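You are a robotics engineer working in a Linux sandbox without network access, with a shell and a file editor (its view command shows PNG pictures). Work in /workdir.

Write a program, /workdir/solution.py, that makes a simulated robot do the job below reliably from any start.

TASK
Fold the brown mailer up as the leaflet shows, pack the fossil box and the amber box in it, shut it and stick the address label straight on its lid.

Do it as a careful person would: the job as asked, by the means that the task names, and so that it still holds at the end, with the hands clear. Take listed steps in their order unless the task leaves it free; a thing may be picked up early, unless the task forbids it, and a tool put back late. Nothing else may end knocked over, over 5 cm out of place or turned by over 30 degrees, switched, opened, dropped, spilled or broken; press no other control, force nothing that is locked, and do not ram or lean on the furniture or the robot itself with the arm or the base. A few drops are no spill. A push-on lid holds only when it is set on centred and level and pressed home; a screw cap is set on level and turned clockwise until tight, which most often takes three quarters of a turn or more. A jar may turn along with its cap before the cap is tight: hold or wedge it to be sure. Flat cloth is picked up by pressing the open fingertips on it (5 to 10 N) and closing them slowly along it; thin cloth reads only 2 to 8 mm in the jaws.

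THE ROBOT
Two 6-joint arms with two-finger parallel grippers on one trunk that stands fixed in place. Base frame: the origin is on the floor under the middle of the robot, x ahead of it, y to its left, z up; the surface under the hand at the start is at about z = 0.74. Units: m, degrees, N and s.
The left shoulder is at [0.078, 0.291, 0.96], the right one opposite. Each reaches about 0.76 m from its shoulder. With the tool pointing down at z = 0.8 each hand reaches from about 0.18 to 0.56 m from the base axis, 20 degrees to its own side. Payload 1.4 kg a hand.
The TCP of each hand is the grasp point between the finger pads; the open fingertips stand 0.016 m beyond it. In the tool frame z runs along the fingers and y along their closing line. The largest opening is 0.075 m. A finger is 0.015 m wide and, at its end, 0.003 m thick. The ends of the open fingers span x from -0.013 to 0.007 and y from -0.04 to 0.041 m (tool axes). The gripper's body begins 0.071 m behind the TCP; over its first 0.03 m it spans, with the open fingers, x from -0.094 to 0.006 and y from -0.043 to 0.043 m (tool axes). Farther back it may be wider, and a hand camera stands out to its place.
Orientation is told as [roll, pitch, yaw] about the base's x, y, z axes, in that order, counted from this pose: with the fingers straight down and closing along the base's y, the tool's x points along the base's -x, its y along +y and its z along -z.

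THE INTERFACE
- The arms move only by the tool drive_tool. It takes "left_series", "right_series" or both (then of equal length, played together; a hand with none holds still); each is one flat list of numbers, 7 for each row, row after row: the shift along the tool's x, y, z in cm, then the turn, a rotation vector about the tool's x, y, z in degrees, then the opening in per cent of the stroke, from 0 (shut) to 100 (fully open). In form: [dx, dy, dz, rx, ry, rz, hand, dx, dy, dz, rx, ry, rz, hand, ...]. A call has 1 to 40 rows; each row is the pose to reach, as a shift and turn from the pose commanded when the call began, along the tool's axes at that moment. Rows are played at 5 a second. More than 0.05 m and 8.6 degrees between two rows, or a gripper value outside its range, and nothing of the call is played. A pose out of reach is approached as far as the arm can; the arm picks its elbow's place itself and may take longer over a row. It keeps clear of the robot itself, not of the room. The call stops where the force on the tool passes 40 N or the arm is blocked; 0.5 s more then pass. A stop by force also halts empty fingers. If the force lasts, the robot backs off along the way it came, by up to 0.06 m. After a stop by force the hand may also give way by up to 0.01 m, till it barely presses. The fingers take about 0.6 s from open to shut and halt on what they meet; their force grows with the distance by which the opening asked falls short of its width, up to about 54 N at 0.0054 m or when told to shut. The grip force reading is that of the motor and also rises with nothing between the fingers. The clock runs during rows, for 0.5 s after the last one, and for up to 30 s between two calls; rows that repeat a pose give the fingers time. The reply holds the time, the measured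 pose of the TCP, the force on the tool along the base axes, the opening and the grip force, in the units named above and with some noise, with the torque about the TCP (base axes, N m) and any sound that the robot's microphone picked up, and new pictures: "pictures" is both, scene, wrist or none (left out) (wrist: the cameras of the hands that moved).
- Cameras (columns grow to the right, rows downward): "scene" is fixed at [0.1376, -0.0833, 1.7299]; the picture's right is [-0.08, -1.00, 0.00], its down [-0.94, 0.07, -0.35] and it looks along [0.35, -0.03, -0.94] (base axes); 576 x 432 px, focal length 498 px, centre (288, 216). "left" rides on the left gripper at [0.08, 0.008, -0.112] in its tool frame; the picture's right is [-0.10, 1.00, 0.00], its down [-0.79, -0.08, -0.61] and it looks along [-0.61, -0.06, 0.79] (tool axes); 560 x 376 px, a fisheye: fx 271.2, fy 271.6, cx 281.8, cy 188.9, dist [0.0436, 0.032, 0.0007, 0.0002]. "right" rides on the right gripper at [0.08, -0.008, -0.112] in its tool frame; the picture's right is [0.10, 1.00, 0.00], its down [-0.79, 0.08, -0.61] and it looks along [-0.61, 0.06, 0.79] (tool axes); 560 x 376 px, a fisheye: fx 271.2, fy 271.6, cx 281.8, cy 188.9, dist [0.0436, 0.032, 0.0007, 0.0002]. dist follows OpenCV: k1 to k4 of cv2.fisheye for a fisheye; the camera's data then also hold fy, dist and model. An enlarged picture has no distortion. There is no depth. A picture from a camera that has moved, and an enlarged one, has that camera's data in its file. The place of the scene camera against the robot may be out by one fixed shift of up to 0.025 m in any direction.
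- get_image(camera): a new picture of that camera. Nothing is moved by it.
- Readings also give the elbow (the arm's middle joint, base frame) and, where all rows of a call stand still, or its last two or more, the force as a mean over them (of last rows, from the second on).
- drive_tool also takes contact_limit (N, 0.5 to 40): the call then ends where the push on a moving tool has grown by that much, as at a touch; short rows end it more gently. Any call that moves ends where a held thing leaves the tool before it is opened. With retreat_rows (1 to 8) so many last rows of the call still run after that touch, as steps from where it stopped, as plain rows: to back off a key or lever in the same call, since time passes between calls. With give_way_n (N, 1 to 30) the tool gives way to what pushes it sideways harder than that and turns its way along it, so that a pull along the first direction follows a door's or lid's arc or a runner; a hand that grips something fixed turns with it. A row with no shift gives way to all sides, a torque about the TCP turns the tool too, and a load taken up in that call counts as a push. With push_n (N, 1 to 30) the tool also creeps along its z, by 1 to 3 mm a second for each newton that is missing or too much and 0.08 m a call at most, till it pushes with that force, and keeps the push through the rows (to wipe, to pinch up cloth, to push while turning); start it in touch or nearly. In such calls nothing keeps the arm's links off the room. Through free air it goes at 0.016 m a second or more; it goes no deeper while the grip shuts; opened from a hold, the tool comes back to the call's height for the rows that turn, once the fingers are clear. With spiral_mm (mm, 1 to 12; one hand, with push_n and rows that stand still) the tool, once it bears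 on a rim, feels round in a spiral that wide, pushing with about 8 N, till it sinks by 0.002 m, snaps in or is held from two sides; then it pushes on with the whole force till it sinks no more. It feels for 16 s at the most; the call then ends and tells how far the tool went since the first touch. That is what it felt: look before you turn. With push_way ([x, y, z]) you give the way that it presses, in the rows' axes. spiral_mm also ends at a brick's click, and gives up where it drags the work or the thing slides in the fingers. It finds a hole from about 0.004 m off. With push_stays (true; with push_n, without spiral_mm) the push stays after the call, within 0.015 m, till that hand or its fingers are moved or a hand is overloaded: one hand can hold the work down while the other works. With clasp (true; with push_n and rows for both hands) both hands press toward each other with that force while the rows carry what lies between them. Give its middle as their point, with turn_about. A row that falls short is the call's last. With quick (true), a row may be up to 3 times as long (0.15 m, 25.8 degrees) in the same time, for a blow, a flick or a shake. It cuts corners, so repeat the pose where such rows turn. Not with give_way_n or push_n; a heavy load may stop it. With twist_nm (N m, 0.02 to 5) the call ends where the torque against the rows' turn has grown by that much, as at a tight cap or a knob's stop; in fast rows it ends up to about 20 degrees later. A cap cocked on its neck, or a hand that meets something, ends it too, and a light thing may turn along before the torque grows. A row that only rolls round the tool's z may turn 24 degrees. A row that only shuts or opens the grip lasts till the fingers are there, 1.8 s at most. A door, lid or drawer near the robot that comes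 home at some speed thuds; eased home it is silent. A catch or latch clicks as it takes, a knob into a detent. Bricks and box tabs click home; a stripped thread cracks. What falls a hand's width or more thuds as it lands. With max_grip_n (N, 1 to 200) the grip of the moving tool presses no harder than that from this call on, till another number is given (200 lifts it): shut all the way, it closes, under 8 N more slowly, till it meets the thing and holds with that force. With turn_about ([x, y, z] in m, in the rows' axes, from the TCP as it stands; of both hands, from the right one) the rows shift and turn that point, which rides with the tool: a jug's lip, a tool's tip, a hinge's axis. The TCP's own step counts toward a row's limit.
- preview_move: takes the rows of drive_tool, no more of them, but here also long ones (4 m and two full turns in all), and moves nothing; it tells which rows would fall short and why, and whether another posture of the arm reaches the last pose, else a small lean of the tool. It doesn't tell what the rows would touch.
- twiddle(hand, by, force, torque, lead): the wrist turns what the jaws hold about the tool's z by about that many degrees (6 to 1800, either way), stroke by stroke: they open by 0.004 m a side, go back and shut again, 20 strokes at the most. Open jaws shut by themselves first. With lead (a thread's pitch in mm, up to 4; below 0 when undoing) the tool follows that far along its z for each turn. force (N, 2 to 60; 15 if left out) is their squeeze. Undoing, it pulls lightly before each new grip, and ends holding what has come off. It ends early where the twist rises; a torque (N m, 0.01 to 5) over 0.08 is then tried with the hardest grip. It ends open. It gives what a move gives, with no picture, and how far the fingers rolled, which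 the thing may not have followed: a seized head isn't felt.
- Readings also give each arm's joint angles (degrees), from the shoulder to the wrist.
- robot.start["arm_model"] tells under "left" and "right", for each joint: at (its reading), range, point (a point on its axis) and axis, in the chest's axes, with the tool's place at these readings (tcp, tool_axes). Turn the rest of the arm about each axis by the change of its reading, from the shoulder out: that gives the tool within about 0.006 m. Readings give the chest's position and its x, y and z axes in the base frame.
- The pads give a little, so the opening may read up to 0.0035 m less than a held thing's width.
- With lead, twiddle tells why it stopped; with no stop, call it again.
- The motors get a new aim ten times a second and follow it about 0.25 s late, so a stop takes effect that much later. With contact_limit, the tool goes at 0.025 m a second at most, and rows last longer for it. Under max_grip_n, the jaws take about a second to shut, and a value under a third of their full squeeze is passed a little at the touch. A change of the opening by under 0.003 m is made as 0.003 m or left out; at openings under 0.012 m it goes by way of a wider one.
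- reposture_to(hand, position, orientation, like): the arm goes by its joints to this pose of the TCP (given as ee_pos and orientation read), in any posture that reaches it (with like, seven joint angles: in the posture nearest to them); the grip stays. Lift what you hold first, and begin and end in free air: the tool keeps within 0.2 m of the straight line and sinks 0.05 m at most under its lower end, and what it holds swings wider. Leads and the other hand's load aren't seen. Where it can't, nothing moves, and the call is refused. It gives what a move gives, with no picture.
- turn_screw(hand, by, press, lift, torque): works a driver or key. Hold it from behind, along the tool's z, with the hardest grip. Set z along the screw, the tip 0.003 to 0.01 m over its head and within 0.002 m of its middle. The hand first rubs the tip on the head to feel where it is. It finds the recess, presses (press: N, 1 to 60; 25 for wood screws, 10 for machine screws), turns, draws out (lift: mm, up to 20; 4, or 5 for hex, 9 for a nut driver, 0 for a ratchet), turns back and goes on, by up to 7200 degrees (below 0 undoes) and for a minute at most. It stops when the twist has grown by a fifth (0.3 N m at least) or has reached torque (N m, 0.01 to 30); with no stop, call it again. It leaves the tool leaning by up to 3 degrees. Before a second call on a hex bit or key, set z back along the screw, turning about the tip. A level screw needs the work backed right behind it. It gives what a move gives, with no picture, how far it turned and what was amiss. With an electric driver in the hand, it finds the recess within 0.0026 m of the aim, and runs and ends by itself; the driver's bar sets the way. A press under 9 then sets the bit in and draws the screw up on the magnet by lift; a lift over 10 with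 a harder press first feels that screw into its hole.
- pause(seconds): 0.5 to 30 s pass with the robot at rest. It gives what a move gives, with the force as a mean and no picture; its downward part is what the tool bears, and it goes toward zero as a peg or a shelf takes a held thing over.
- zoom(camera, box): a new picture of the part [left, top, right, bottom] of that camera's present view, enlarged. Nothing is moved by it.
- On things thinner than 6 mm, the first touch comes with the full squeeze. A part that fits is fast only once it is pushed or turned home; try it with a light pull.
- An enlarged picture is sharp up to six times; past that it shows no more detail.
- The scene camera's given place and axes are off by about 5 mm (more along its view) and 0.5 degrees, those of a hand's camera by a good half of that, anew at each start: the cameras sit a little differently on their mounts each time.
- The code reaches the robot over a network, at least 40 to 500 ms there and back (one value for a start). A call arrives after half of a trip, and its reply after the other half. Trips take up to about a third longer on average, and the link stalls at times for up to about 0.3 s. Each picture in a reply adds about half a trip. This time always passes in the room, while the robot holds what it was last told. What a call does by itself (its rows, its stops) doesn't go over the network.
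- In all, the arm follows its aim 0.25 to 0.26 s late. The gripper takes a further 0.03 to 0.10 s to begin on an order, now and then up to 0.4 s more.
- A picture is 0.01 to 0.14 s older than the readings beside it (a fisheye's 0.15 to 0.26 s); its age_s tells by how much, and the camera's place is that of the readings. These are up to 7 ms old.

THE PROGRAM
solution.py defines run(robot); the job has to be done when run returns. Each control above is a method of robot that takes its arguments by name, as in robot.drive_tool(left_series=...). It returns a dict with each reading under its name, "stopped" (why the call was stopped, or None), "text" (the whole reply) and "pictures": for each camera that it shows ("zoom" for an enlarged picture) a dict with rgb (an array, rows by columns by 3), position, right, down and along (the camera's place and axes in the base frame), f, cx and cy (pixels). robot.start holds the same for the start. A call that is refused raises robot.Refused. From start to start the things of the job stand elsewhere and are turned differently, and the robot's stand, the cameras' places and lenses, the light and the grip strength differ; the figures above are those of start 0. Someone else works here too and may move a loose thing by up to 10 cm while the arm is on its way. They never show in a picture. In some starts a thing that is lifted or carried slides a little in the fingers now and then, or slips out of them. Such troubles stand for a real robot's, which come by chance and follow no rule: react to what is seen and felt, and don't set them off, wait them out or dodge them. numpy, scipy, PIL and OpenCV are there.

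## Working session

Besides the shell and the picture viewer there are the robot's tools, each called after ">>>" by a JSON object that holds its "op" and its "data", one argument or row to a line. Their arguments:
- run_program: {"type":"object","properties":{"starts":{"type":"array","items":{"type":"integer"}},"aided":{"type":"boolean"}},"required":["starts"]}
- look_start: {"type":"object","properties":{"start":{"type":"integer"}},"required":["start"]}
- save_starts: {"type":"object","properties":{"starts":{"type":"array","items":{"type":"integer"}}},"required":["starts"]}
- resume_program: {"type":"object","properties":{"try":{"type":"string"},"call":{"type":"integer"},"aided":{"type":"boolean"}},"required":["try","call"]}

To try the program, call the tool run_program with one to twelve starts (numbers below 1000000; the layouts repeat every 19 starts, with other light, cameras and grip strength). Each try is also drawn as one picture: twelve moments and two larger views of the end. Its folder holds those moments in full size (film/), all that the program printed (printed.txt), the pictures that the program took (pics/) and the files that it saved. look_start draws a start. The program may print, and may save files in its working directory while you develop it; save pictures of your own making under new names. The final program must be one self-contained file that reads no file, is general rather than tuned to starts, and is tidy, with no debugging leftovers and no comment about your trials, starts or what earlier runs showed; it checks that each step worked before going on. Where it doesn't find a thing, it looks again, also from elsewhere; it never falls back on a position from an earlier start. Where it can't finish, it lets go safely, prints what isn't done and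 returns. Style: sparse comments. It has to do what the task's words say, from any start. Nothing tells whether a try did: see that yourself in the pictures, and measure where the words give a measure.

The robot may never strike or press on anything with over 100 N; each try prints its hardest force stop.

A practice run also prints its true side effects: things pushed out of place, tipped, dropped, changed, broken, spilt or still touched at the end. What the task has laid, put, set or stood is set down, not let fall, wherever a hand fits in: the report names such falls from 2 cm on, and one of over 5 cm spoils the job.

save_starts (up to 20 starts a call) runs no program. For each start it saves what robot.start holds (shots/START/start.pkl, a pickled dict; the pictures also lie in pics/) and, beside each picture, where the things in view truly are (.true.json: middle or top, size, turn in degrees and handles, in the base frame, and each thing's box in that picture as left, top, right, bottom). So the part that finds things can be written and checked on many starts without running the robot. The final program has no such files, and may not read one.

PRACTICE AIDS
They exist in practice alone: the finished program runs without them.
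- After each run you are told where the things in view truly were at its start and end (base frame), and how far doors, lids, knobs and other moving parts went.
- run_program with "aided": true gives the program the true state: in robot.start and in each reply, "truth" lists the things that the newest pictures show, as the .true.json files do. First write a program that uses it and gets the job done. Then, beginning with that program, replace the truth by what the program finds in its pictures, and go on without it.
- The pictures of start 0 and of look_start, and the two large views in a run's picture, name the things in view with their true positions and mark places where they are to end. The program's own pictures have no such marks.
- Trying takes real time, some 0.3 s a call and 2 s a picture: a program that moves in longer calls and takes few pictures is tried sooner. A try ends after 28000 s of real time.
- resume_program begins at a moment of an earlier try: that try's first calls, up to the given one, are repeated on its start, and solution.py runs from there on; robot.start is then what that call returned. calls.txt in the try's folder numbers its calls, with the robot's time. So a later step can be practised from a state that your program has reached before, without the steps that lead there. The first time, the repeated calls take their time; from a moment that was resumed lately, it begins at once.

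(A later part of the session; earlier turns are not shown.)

View /workdir/tmp/a.png

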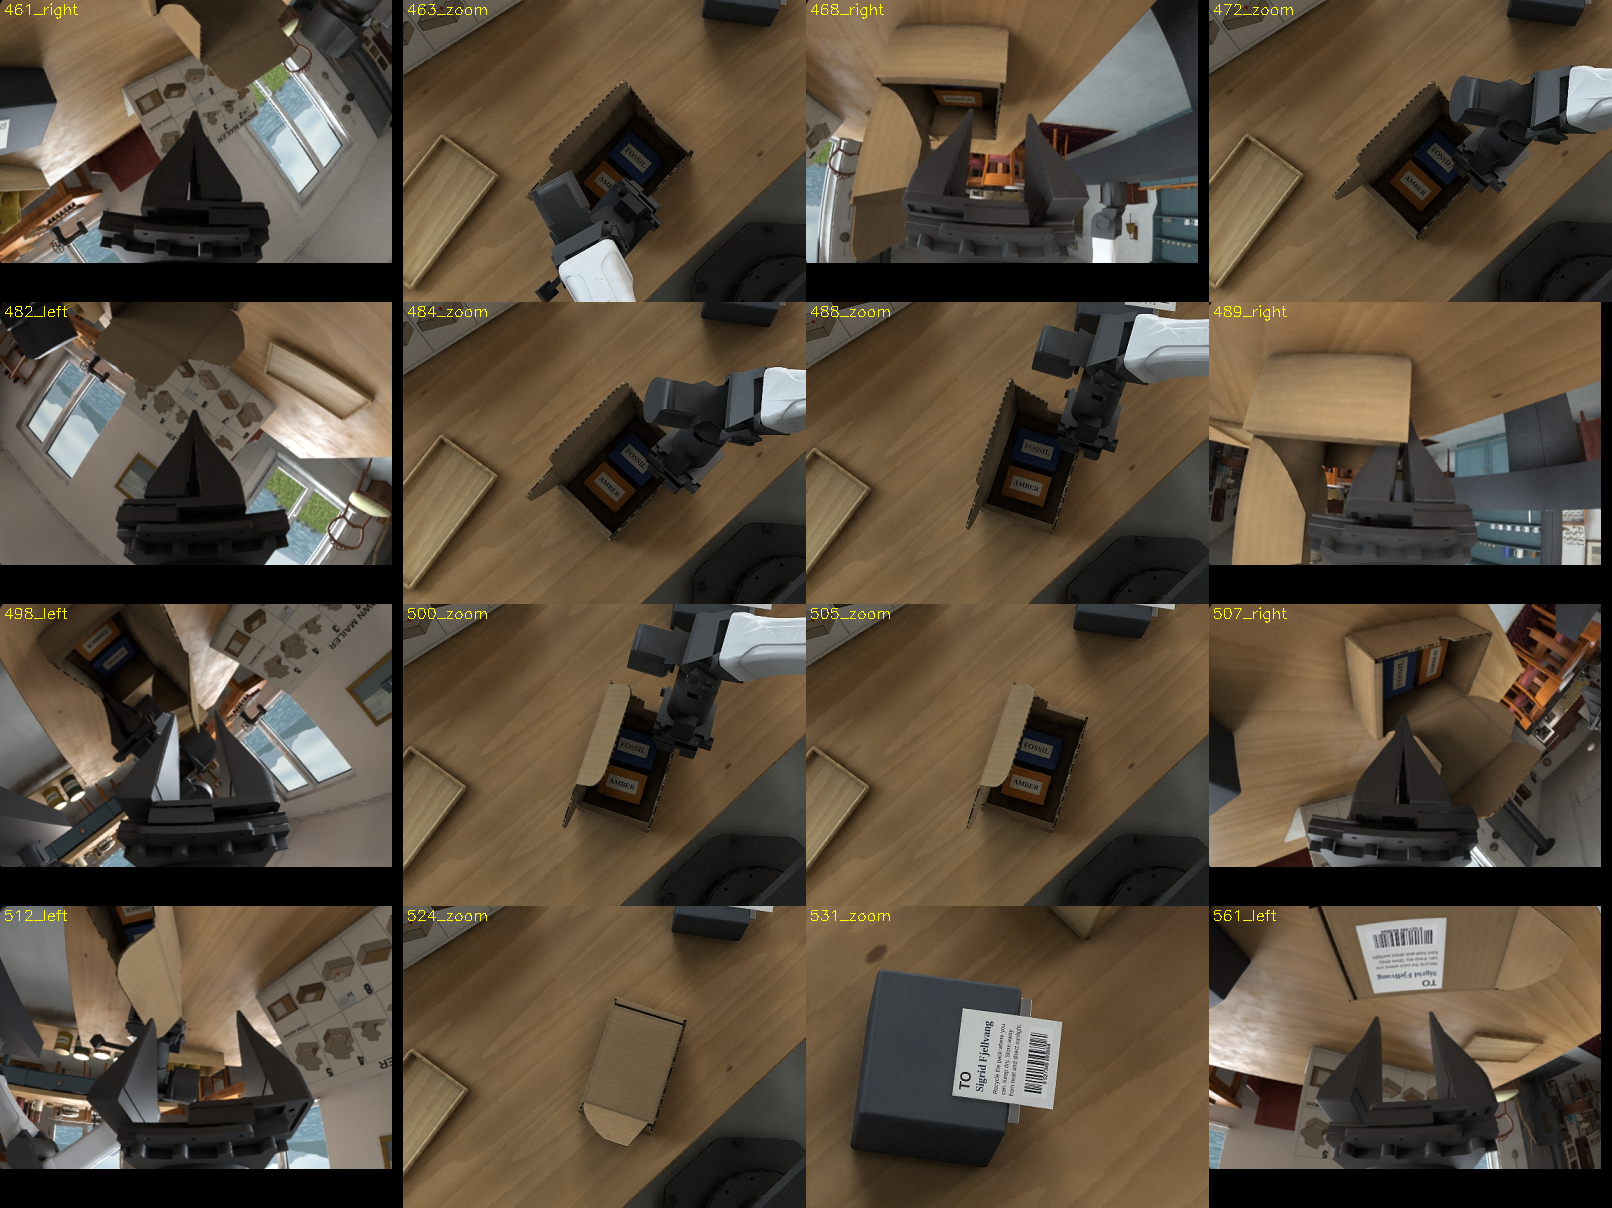

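```bash
cd /workdir && cat vis.py
```

```text
"""Folds the mailer, packs both boxes in it, shuts it and sticks the address label on its lid.

Lengths are in mm, forces in N and crease angles in degrees. Steps are written for the left hand and mirrored for the right one, in the mailer's frame: X from its front wall to its back wall, Y to the left and z up from the table.
"""
import re
from contextlib import suppress
from copy import copy
from functools import partial
from itertools import product
import cv2
import numpy as np
from scipy.ndimage import uniform_filter
from scipy.spatial.distance import cdist
from scipy.spatial.transform import Rotation as Rot
rad=np.radians;inv=np.linalg.inv;norm=np.linalg.norm
UP=np.array([0,0,1.]);RNG=np.random.default_rng(0)
TABLE=740;WORKSPACE=np.array([370,0]);CARD=2.8;LID=61
FOSSIL,AMBER,LABEL='fossil box','amber box','address label'
SIZE={FOSSIL:(70,50,17),AMBER:(66,46,17),LABEL:(75,70,0)};FOOT={FOSSIL:745,AMBER:745,LABEL:815}
'# Geometry'
def Rv(v): return Rot.from_rotvec(v).as_matrix()
def rv(R): return Rot.from_matrix(R).as_rotvec()
def Rx(a): return Rv([rad(a),0,0])
def Ry(a): return Rv([0,rad(a),0])
def Rz(a): return Rv([0,0,rad(a)])
def unit(v): return v/norm(v,axis=-1,keepdims=True)
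def frame(R=np.eye(3),p=(0,0,0)):
    T=np.eye(4);T[:3,:3]=R;T[:3,3]=p;return T
def app(T,P): return np.asarray(P,float)@T[:3,:3].T+T[:3,3]
def twist(x): return frame(Rv(x[3:6]/200),x[:3])
def dot(a,b): return (a*b).sum(-1,keepdims=True)
def densify(P,step):
    P=np.asarray(P,float);d=np.r_[0,np.cumsum(norm(np.diff(P,axis=0),axis=1))]
    return np.array([np.interp(np.arange(0,d[-1],step),d,c) for c in P.T]).T
'# The mailer\'s shape'
def _panels():
    """For each panel of the flat blank: its parent, its crease's axis and place, and its outline."""
    def sym(h): return h+[(x,-y) for x,y in h[::-1]]
    notch=[(-112.6+10*np.sin(a),10*np.cos(a)) for a in rad([0,30,60,85])]
    ear=[(56,82.4),(56.4,128.4),(60,132.2),(94.8,132.2),(108.5,107),(110.2,82.4)]
    wing=[(115.5,74.7),(116.5,82),(120,90),(126,98),(135,106.5),(146,114.5),(158.8,122.2),(192.4,122.2),(208.5,74.7)]
    P={'base':(None,0,0,sym([(-54,85.6),(54,85.6)])),
       'front':('base',0,-54,sym([(-54,82.4),(-112.6,82.4)]+notch)),
       'back':('base',0,54,sym([(54,82.4),(112.9,82.4)])),
       'lid':('back',0,112.9,sym([(112.9,74.7),(216,74.7)])),
       'tuck':('lid',0,216,sym([(216,69.3),(250,69.3),(258,66.5),(265,60),(268.4,50)]))}
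    for s,k in((1,'L'),(-1,'R')):
        m=lambda pts,sx=1:[(sx*x,s*y) for x,y in pts]
        tab=lambda c:[(c+9.5,207.2),(c+8,209.8),(c-8,209.8),(c-9.5,207.2)]
        P['earF'+k]=('front',1,s*82.4,m(ear,-1));P['earB'+k]=('back',1,s*82.4,m(ear))
        P['wing'+k]=('lid',1,s*74.7,m(wing))
        P['outer'+k]=('base',1,s*85.6,m([(-54,85.6),(-55,90),(-55,144.7),(55,144.7),(55,90),(54,85.6)]))
        P['top'+k]=('outer'+k,1,s*144.7,m([(-51,144.7),(51,144.7),(51,151.5),(-51,151.5)]))
        P['inner'+k]=('top'+k,1,s*151.5,m([(-51,151.5),(51,151.5),(48,207.2)]+tab(28)+tab(-28)+[(-48,207.2)]))
    return P
PANELS=_panels(); NAMES=list(PANELS)
SLOTS=[[(x+a*11.1,y+b*2.15) for a,b in((-1,-1),(1,-1),(1,1),(-1,1))] for x in(-28.2,28.2) for y in(-78.7,78.7)]
def _cell(P): return (np.asarray(P)[...,:2]+[130,225])*4
def _panel_map():
    cells=np.full((1700,1800),-1,np.int16)
    for i,polygon in [(i,PANELS[n][3]) for i,n in enumerate(NAMES)]+[(-1,slot) for slot in SLOTS]:cv2.fillPoly(cells,[np.round((_cell(polygon)[:,::-1]-.5)*16).astype('i4')],i,shift=4)
    return cells
MAP=_panel_map()
def panel_at(P):
    c=np.clip(np.nan_to_num(_cell(P)),0,[1699,1799]).astype(int); return MAP[c[...,0],c[...,1]]
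def fold(ang):
    """Each panel's frame at these crease angles."""
    T={}
    for n,(par,ax,at,_) in PANELS.items():
        if par is None: T[n]=np.eye(4);continue
        a=rad(ang.get(n,0))*np.sign(at); c,s=np.cos(a),np.sin(a)
        R=np.eye(3);R[ax,ax]=R[2,2]=c;R[2,ax]=s;R[ax,2]=-s
        p=np.array([0,0,CARD/2]);p[ax]=at
        T[n]=T[par]@frame(R,p-R@p)
    return T
def _edges(step=2.5):
    """Points along all outlines: panel, place, outward normal and the panel beyond."""
    E=[]
    for i,poly in [(i,PANELS[n][3]) for i,n in enumerate(NAMES)]+[(0,s) for s in SLOTS]:
        poly=np.array(poly,float)
        for a,b in zip(poly,np.roll(poly,-1,0)):
            L=norm(b-a);k=int(round(L/step))
            for t in(np.arange(k)+.5)/max(k,1):
                p=a+(b-a)*t;d=(b-a)/L;n=np.array([d[1],-d[0]])
                if panel_at(p+n*.8)==i:n=-n
                E.append([i,*p,*n,panel_at(p+n*.8)])
    return np.array(E)
def _line(i): return [i]+_line(PARENT[i]) if i>0 else []
EDGES=_edges();HINGES=NAMES[1:]
PARENT=[-1]+[NAMES.index(PANELS[n][0]) for n in HINGES]
OWNER=EDGES[:,0].astype(int);SLOT=(abs(EDGES[:,1])<45)&(abs(abs(EDGES[:,2])-78.7)<3)
CARRIED=np.array([[j in _line(i) for j in range(1,len(NAMES))] for i in OWNER])
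CREASE=np.array([i if k>=0 and PARENT[i]==k else k if k>0 and PARENT[k]==i else 0 for i,k in EDGES[:,[0,5]].astype(int)])
def cast(T,eye,dirs,skip=None):
    """The depth and the number of the first panel that each ray meets."""
    best=np.full(dirs.shape[:-1],np.inf);who=np.full(best.shape,-1)
    for i,n in enumerate(NAMES):
        Ti=inv(T[n]);o=app(Ti,eye);d=dirs@Ti[:3,:3].T
        t=(CARD/2-o[2])/np.where(abs(d[...,2])<1e-9,1e-9,d[...,2])
        ok=(t>0)&(t<best)&(panel_at(o+t[...,None]*d)==i)
        if skip is not None: ok&=skip!=i
        best=np.where(ok,t,best);who[ok]=i
    return best,who
'# Measuring in pictures'
class Cam:
    """A picture with its camera's model."""
    def __init__(s,c):
        U,_,V=np.linalg.svd(np.c_[c['right'],c['down'],c['along']])
        s.T=frame(U@V,np.array(c['position'])*1000);s.rgb=c['rgb']
        s.f=np.array([c['f'],c.get('fy',c['f'])]);s.c=np.array([c['cx'],c['cy']])-.5
        s.k=c.get('dist') if c.get('model')=='fisheye' else None
        L=np.log(cv2.GaussianBlur(s.rgb.astype('f4'),(0,0),.7)+4)
        s.feat=np.dstack([L[...,0]-L[...,2],L.mean(2),L[...,0]-L[...,1]])
        s.grain=np.median(abs(s.feat[2:,:,0]-s.feat[:-2,:,0])*np.exp(s.feat[1:-1,:,1]))
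    def evidence(s,a,b,inner,outer,on_card):
        """How much the step from a to b looks like the card's edge."""
        tint=b[...,0]-a[...,0];light=abs(b[...,1]-a[...,1]);noise=s.grain*np.exp(-np.maximum(a[...,1],b[...,1]))
        g=np.where(on_card,light/.1,np.maximum(tint-1.5*noise,0)/.05+light/.25)-noise/.1
        return g*(inner[...,0]>s.card-.16)*((outer[...,0]>s.card-.16)|(outer[...,1]>inner[...,1]+.3))
    def px(s,P):
        xy=P[...,:2];z=P[...,2:]
        if s.k is None: return s.c+s.f*xy/np.maximum(z,1e-3)
        r=norm(xy,axis=-1,keepdims=True)+1e-9;t=np.arctan2(r,z);u=t*t;k=s.k
        return s.c+s.f*xy/r*t*(1+u*(k[0]+u*(k[1]+u*(k[2]+u*k[3]))))
    def ray(s,uv):
        m=(np.asarray(uv,float)-s.c)/s.f
        if s.k is None: return unit(np.concatenate([m,np.ones_like(m[...,:1])],-1))
        r=norm(m,axis=-1,keepdims=True)+1e-9;t=r.copy();k=s.k
        for _ in range(8):u=t*t;t=r/(1+u*(k[0]+u*(k[1]+u*(k[2]+u*k[3]))))
        return np.concatenate([m/r*np.sin(t),np.cos(t)],-1)
    def sample(s,uv,img=None):
        uv=np.clip(uv,-1e4,1e4).astype('f4')
        return cv2.remap(s.feat if img is None else img,uv[...,0],uv[...,1],cv2.INTER_LINEAR,borderMode=cv2.BORDER_REPLICATE)
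    def inside(s,uv,m=2):
        h,w=s.rgb.shape[:2];return (uv[...,0]>m)&(uv[...,0]<w-1-m)&(uv[...,1]>m)&(uv[...,1]<h-1-m)
def peak(offsets,values,k):
    """Each row's peak at index k, between the samples: its offset and its height (0 at the row's end)."""
    m=np.clip(k,1,len(offsets)-2);a,b,c=(values[np.arange(len(k)),m+j] for j in(-1,0,1))
    return offsets[m]+.5*np.clip(.5*(a-c)/np.minimum(a-2*b+c,-1e-6),-1,1),b*(k==m)
class Outline:
    """The mailer's visible edges in one picture; y = camera twist (6) and crease angles."""
    def __init__(s,cam,C0,y,use=True):
        C=twist(y)@C0;eye=inv(C)[:3,3];T=fold(dict(zip(HINGES,y[6:])));TT=np.array([T[n] for n in NAMES]);A=TT[OWNER];up=A[:,:3,2]
        P=A[:,:3,0]*EDGES[:,1:2]+A[:,:3,1]*EDGES[:,2:3]+up*CARD/2+A[:,:3,3];n=A[:,:3,0]*EDGES[:,3:4]+A[:,:3,1]*EDGES[:,4:5]
        view=unit(eye-P);facing=np.sign(dot(view,up));bend=np.clip(np.r_[0,y[6:]][CREASE],0,110)[:,None]
        hollow=(bend>20)&(facing>0);side=np.where((dot(view,n)>0)&~hollow&~SLOT[:,None],-facing,facing)
        P=P+CARD/2*(side*up-hollow*n*np.tan(rad(bend/2)));t=np.cross(n,up);out=np.cross(t,view)
        ok=use&(norm(out,axis=1)>.3)&cam.inside(cam.px(app(C,P)),6)&(app(C,P)[:,2]>20)&((CREASE==0)|(bend[:,0]>20))
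        out=unit(out)*np.sign(dot(out,n+side*up*~hollow));i=np.flatnonzero(ok)
        spacing=norm(cam.px(app(C,P[i]+t[i]*2.5))-cam.px(app(C,P[i])),axis=1);i=i[np.diff(np.cumsum(np.minimum(spacing/6,1))//1,prepend=0)>0];dist=norm(P[i]-eye,axis=1)
        depth,who=cast(T,eye,np.stack([P[i],P[i]+out[i]*2.5])-eye,np.stack([OWNER[i],0*i-1]))
        level=(abs(dot(TT[who[1],:3,2],up[i]))[:,0]>.9)&((depth[1]-1)*dist<15)
        keep=(depth[0]>1-3/dist)&((who[1]<0)|~level|SLOT[i]);i=i[keep];s.on_card=(who[1][keep]>=0)|SLOT[i];s.weight=np.where(s.on_card&~SLOT[i],.6,1);s.i=i;s.cam=cam
        Pc=app(C,P[i]);s.uv=cam.px(Pc);s.t=unit(cam.px(app(C,P[i]+t[i]*.5))-s.uv);s.n=s.t[:,::-1]*[1,-1]
        s.n*=np.sign(dot(cam.px(app(C,P[i]+out[i]*.5))-s.uv,s.n));s.P=P[i];s.Pc=Pc;s.C=C;s.T=T
        s.weight/=np.maximum(1-cdist(s.uv,s.uv)/6,0).sum(1)
    def jacobian(s,n=None):
        n=s.n if n is None else n;G=np.hstack([dot(s.cam.px(s.Pc+e*.01)-s.uv,n)/.01 for e in np.eye(3)]);cols=[]
        for name in HINGES:
            _,ax,at,_=PANELS[name];pivot=np.array([0,0,CARD/2]);pivot[ax]=at
            axis=s.T[name][:3,1-ax]*np.sign(at)*(2*ax-1)*rad(1)
            cols.append(dot(G@s.C[:3,:3],np.cross(axis,s.P-app(s.T[name],pivot))))
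        return np.hstack([G,np.cross(s.Pc,G)/200,np.hstack(cols)*CARRIED[s.i]])
    def match(s,w):
        """Offset of the best edge within w pixels, its strength, and whether the spot is in view."""
        d=np.arange(-w-3,w+3.1,.5);line=s.uv[:,None]+s.n[:,None]*d[:,None]
        f=np.mean([s.cam.sample(line+s.t[:,None]*a) for a in(-2,0,2)],0)
        g=s.cam.evidence(f[:,4:-8],f[:,8:-4],f[:,:-12],f[:,12:],s.on_card[:,None]);d=d[6:-6]
        off,best=peak(d,g,(np.minimum(g,1+g/4)*np.exp(-.5*(d/w)**2)).argmax(1));return off,best,f[:,0,0]>s.cam.card-.18
    def score(s,w):
        if len(s.i)==0:return 0
        off,g,seen=s.match(w);hit=np.clip(2*g-.6,0,1)*np.exp(-.5*(off/w)**2)
        return ((1.3*hit-.3)*s.weight*seen).sum()
def refine(outline,y,y0,W0,widths):
    """Robust least squares on edges: the state, its information, and the number and share of hits."""
    for w in widths:
        o=outline(y)
        if len(o.i)<10:return y,0*W0,0,0
        off,g,seen=o.match(w);J=o.jacobian()[g>.5];off=off[g>.5];dy=0*y;sg=max(.5,w/5)
        for _ in range(4):
            r=J@dy-off;W=1/(1+(r/sg)**2)**2/(3*sg)**2;H=J.T@(J*W[:,None])
            dy=dy-np.linalg.solve(H+W0,J.T@(W*r)+W0@(y+dy-y0))
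        y=y+dy
    hits=(abs(r)<1).sum();return y,H,hits,hits/max(np.sum(seen),1)
def edge_distances(cam):
    """Distance to the nearest edge of card, for each of 12 directions."""
    h,w=cam.rgb.shape[:2];uv=np.dstack(np.meshgrid(np.arange(w),np.arange(h))).astype('f4');G=[]
    N=np.array([[np.cos(a),np.sin(a)] for a in rad(np.arange(0,360,30))],'f4')
    for n in N[:6]:
        f=np.mean([cam.sample(uv+n[::-1]*np.float32([a,-a])) for a in(-2,0,2)],0);f=[cam.sample(uv+n*k,f) for k in(-1,1,-3,3)]
        G.append([cam.evidence(*f,False),cam.evidence(f[1],f[0],f[3],f[2],False)])
    G=np.concatenate(np.swapaxes(G,0,1));top=G.max(0)*.85
    ridges=[(g>.6)&(g>top)&(g>=cam.sample(uv+n,g))&(g>=cam.sample(uv-n,g)) for g,n in zip(G,N)]
    return np.array([cv2.distanceTransform((~ridge).astype('u1'),cv2.DIST_L2,3) for ridge in ridges])
def search(o,D,y0,S,count=2500):
    """A few good poses within the prior, by annealed sampling."""
    Ju,Jv=(o.jacobian(e) for e in np.eye(2));layer=np.round(np.arctan2(o.n[:,1],o.n[:,0])/rad(30)).astype(int)%12
    L=np.linalg.cholesky(S);Ju,Jv=(Ju@L).astype('f4'),(Jv@L).astype('f4');H=(Ju.T@Ju+Jv.T@Jv)/len(Ju);e,V=np.linalg.eigh(H)
    Z=RNG.standard_normal((count,len(y0))).astype('f4')
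    for s in np.geomspace(np.clip(e.sum()**.5/2,3,12),1.5,7):
        u=np.clip(o.uv[:,0]+Z@Ju.T+.5,0,D.shape[2]-1).astype(int);v=np.clip(o.uv[:,1]+Z@Jv.T+.5,0,D.shape[1]-1).astype(int)
        best=Z[np.argsort((Z*Z).sum(1)/2-1/(1+(D[layer,v,u]/s)**2)@o.weight)[:count//25]]
        Z=np.repeat(best,25,0);Z+=RNG.standard_normal(Z.shape)*np.minimum(.5,.5*s/np.sqrt(abs(e)+1e-9))*RNG.random((count,1))@V.T
    return y0+best[[0,1,5,20]]@L.T
def best_angle(cam,C0,y,j,middle,sd):
    """The state with crease j at the angle that fits best."""
    pixels=abs(Outline(cam,C0,y).jacobian()[:,6+j]);step=np.clip(5/max(np.percentile(pixels,97),.1),1,3) if len(pixels) else 3
    tries=[np.r_[y[:6+j],a,y[7+j:]] for a in np.arange(max(-54,middle-4*sd),min(175,middle+4*sd),step)]
    return max(tries,key=lambda y:Outline(cam,C0,y).score(4)-min(((y[6+j]-middle)/sd)**2/2,4),default=y)
def fit_mailer(cam,C0,y0,S):
    W0=inv(S);sd=np.sqrt(np.diag(S));cost=lambda y:(y-y0)@W0@(y-y0)/2
    o=Outline(cam,C0,y0)
    if len(o.i)<10:return y0,0*W0,0,0
    inner=cam.sample((o.uv-o.n*12)[None])[0,:,0];inner=inner[inner>.2]
    if len(inner)<10:return y0,0*W0,0,0
    cam.card=np.percentile(inner,35);firm=~(CARRIED&(sd[6:]>4)).any(1);o=Outline(cam,C0,y0,firm)
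    starts=[y0]
    if len(o.i)>10:starts+=list(search(o,edge_distances(cam),y0,S))
    unsure=np.r_[[False]*6,sd[6:]>4];outline=partial(Outline,cam,C0,use=firm);fits=[refine(outline,np.where(unsure,y0,y),y0,W0,(6,4,3))[0] for y in starts]
    y=max(fits,key=lambda y:outline(y).score(2)-cost(y))
    for j in np.flatnonzero(unsure[6:]):y=best_angle(cam,C0,y,j,y0[6+j],sd[6+j])
    return refine(partial(Outline,cam,C0),y,y0,W0,(5,3,2,2))
FINGER_OUTLINE=densify([(-22.5,0,-1),(-17.2,0,5.6),(-13.6,0,9.8),(-9,0,14.4),(-6,0,16.2),(2.5,0,16.4),(4,1.2,16),(4,2.1,15.5),(4,5.7,-4)],1)
def camera_place(cam,mount,width):
    """Where a hand camera sits on its hand, from the outline of both fingers."""
    rows,rhs=[],[]
    for side in(-1,1):
        at=lambda P:cam.px(app(inv(mount),(np.array(P)+[0,width/2,0])*[1,side,1]))
        uv=at(FINGER_OUTLINE);t=unit(np.gradient(uv,axis=0));n=np.c_[t[:,1],-t[:,0]]*side;shift=np.zeros(2)
        for reach,step in((50,2),(3,.25)):
            g=np.arange(-reach,reach+.1,step);S=shift+np.stack(np.meshgrid(g,g),-1).reshape(-1,1,2)
            d=cam.sample(uv+S+n*step/2+n)[...,0]-cam.sample(uv+S-n*step/2-n)[...,0]
            score=np.tanh(d/.3).mean(1);shift=S[score.argmax(),0]
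        d=mount[:3,:3]@cam.ray(at([4,1.2,16])+shift);A=np.eye(3)-np.outer(d,d)
        rows.append(A);rhs.append(A@[4,side*(width/2+1.2),16])
    A,y=np.vstack(rows),np.concatenate(rhs);o=np.linalg.lstsq(A,y,rcond=None)[0]
    return o,np.abs(A@o-y).max(),score.max()
def ramp(v,a,b): return np.clip((v-a)/(b-a),0,1)
def rectangle(length,width,x=0): return np.array([(x+a*length/2,b*width/2) for a,b in((-1,-1),(1,-1),(1,1),(-1,1))])
def wood(feat): return np.median(feat[(feat[...,0]>.3)&(feat[...,1]>3.5)],0)
def likeness(feat,name,table):
    tint,light,red=np.moveaxis(feat,-1,0);grey=ramp(tint,table[0]*.75,table[0]*.45)
    if name==FOSSIL:return ramp(tint,-.04,-.27)*ramp(light,table[1]-2.1,table[1]-1.7)
    if name==AMBER:return 2*ramp((red-table[2]+.05)*np.exp(.8*(light-table[1])),0,.3)*ramp(tint,table[0]*.3,table[0]*.6)
    return grey*np.clip((light-table[1]+.1)/.5,-1,1.4)
class Block:
    """The silhouette of a box or the label in one picture; y = camera twist (6) and the edges' bloom."""
    def __init__(s,cam,C0,y,name):
        C=twist(y)@C0;length,width,height=SIZE[name];s.cam=cam
        corners=app(C,[(*p,z) for p in rectangle(length,width) for z in(0,height)])
        flat=(corners[:,:2]/np.maximum(corners[:,2:],1)).astype('f4');hull=corners[cv2.convexHull(flat,returnPoints=False)[:,0]];Pc,t=[],[]
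        for a,b in zip(hull,np.roll(hull,-1,0)):
            k=int(norm(cam.px(a)-cam.px(b))/4);Pc+=[a+(b-a)*(j+1)/(k+1) for j in range(k)];t+=[unit(b-a)]*k
        Pc,t=np.reshape(Pc,(-1,3)),np.reshape(t,(-1,3));s.i=np.flatnonzero(cam.inside(cam.px(Pc),6));s.Pc=Pc[s.i];s.uv=cam.px(s.Pc)
        s.t=unit(cam.px(s.Pc+t[s.i]*.5)-s.uv);s.n=s.t[:,::-1]*[1,-1];s.n*=np.sign(dot(s.n,s.uv-cam.px(corners.mean(0))));s.bloom=3*y[6]*s.n
    def jacobian(s):
        G=np.hstack([dot(s.cam.px(s.Pc+e*.01)-s.uv,s.n)/.01 for e in np.eye(3)]);return np.c_[G,np.cross(s.Pc,G)/200,np.full(len(G),3)]
    def step(s,uv,w): return s.cam.sample(uv-s.n*w,s.cam.like)-s.cam.sample(uv+s.n*w,s.cam.like)
    def match(s,w):
        d=np.arange(-w,w+.1,.5);line=s.uv+s.bloom+s.n*d[:,None,None];g=np.mean([s.step(line+s.t*a,k) for a in(-1.5,0,1.5) for k in(1,2)],0)
        off,best=peak(d,g.T,(g.T*np.exp(-.3*(d/w)**2)).argmax(1));return off,2*best,np.ones(len(off),bool)
def fit_thing(cam,C0,y0,S,name):
    cam.like=likeness(cam.feat,name,wood(cam.feat)).astype('f4');outline=lambda y:Block(cam,C0,y,name);o=outline(y0)
    if len(o.i)<10:return y0,0*S,0,0
    centre=C0[:3,3];J=np.array([cam.px(app(twist(e*.01),centre))-cam.px(centre) for e in np.eye(7)]).T/.01;V=J@S@J.T
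    g=np.linspace(-3.5,3.5,45);Z=np.stack(np.meshgrid(g,g),-1).reshape(-1,2);shift=Z@np.linalg.cholesky(V).T
    score=np.mean([o.step(o.uv+shift[:,None],1+k*np.ptp(o.uv,axis=0).min()) for k in(.015,.04,.08)],(0,2))-.01*(Z*Z).sum(1)
    return refine(outline,y0+S@J.T@np.linalg.solve(V,shift[score.argmax()]),y0,inv(S),(9,6,4,3,2))
'# Finding things from afar'
CELL=3
GRID=np.stack(np.meshgrid(np.arange(0,850,CELL),np.arange(-620,620,CELL),indexing='ij'),-1)
def top_view(cam,C,z):
    uv=cam.px(app(inv(C),np.dstack([GRID,GRID[...,0]*0+z])));return cam.sample(uv),cam.inside(uv)
def paint(polygons,yaw,half):
    mask=np.zeros((2*half+1,2*half+1),'u1')
    for p in polygons:cv2.fillPoly(mask,[np.round((np.array(p)@Rz(yaw)[:2,:2].T/CELL+half)[:,::-1]*16).astype('i4')],1,shift=4)
    return mask
def best_match(template,yaws,allowed):
    """Score, x, y and yaw of the best place for a template: images, each with a mask to average it over."""
    found=[]
    for yaw in yaws:
        score=sum(cv2.filter2D(image.astype('f4'),-1,mask/mask.sum(),borderType=cv2.BORDER_CONSTANT) for image,mask in template(yaw))*allowed
        found.append((score.max(),*GRID.reshape(-1,2)[score.argmax()],yaw))
    return max(found)
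def grown(mask,k): return cv2.dilate(mask,cv2.getStructuringElement(cv2.MORPH_ELLIPSE,(2*k+1,2*k+1)))
def seen_at(points,eye): return(eye+(points-eye)*eye[2]/(eye[2]-points[:,2:]))[:,:2]
def spot_mailer(cam,C,ang,near):
    top,seen=top_view(cam,C,TABLE);table=wood(top[seen]);tint=top[...,0];known=seen&(tint>table[0]*.45)&(tint<table[0]+.3)
    blur=lambda v:cv2.GaussianBlur(v.astype('f4'),(0,0),15);image=np.tanh((blur(tint*known)/(blur(known)+1e-3)-tint)/.06)*known
    T=fold(ang);panels=[app(T[n],[(*p,CARD) for p in PANELS[n][3]]) for n in NAMES];eye=C[:3,3]-[*near,TABLE]
    def template(yaw):
        mask=paint([seen_at(p,eye@Rz(yaw)) for p in panels],yaw,100)
        return(image,mask&grown(1-mask,5)),(-image,grown(mask,5)-mask)
    return best_match(template,range(-60,61,3),norm(GRID-near,axis=-1)<260)
def spot_board(cam,C):
    top,seen=top_view(cam,C,TABLE);grey=abs(likeness(top,LABEL,wood(top[seen])))**.3*seen
    def template(yaw):
        board=paint([rectangle(40,400,20)],yaw,85);return(grey,board),(-grey,paint([rectangle(70,470,5)],yaw,85)&(1-board))
    return best_match(template,range(-30,31,3),(GRID[...,0]>450)&(abs(GRID[...,1])<250))
def spot_edge(cam,C):
    top,seen=top_view(cam,C,TABLE);bare=(top[...,0]>wood(top[seen])[0]*.5)&seen
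    return GRID[(bare[:,abs(GRID[0,:,1])<200].mean(1)>.6).argmax(),0,0]
def spot_address(cam,C,lid):
    top,seen=top_view(cam,C,lid[2,3]);image=likeness(top,LABEL,wood(top[seen]))*seen;yaw=np.degrees(np.arctan2(lid[1,0],lid[0,0]))
    mask=paint([rectangle(*SIZE[LABEL][:2])],yaw,30)
    return best_match(lambda _:((image,mask),(-image,grown(mask,4)-mask)),[yaw],norm(GRID-lid[:2,3],axis=-1)<70)[:3]
def spot_thing(cam,C,name,allowed):
    length,width,height=SIZE[name];top,seen=top_view(cam,C,FOOT[name]+height*.7);image=likeness(top,name,wood(top[seen]))*seen
    mask=lambda yaw:paint([rectangle(length,width)],yaw,80)
    def box(yaw): return(image,mask(yaw)&grown(1-mask(yaw),4)),(-image,grown(mask(yaw),5)-mask(yaw))
    if name!=LABEL:return best_match(box,range(-90,90,5),allowed)
    score,*near,_=best_match(box,range(-45,45,9),allowed);eye=C[:3,3]-[*near,FOOT[LABEL]]
    def on_feeder(yaw):
        e=eye@Rz(yaw);corners=np.array([(*p,z) for p in rectangle(120,118,45) for z in(0,TABLE-FOOT[LABEL])])
        body=paint([cv2.convexHull(seen_at(corners,e).astype('f4'))[:,0]],yaw,80)|mask(yaw);dark=np.minimum(abs(image)*3,1)
        return(*box(yaw),(dark,body-mask(yaw)),(-dark,grown(body,12)-grown(body,2)))
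    return(score,*best_match(on_feeder,range(-70,71,4),norm(GRID-near,axis=-1)<15)[1:])
```

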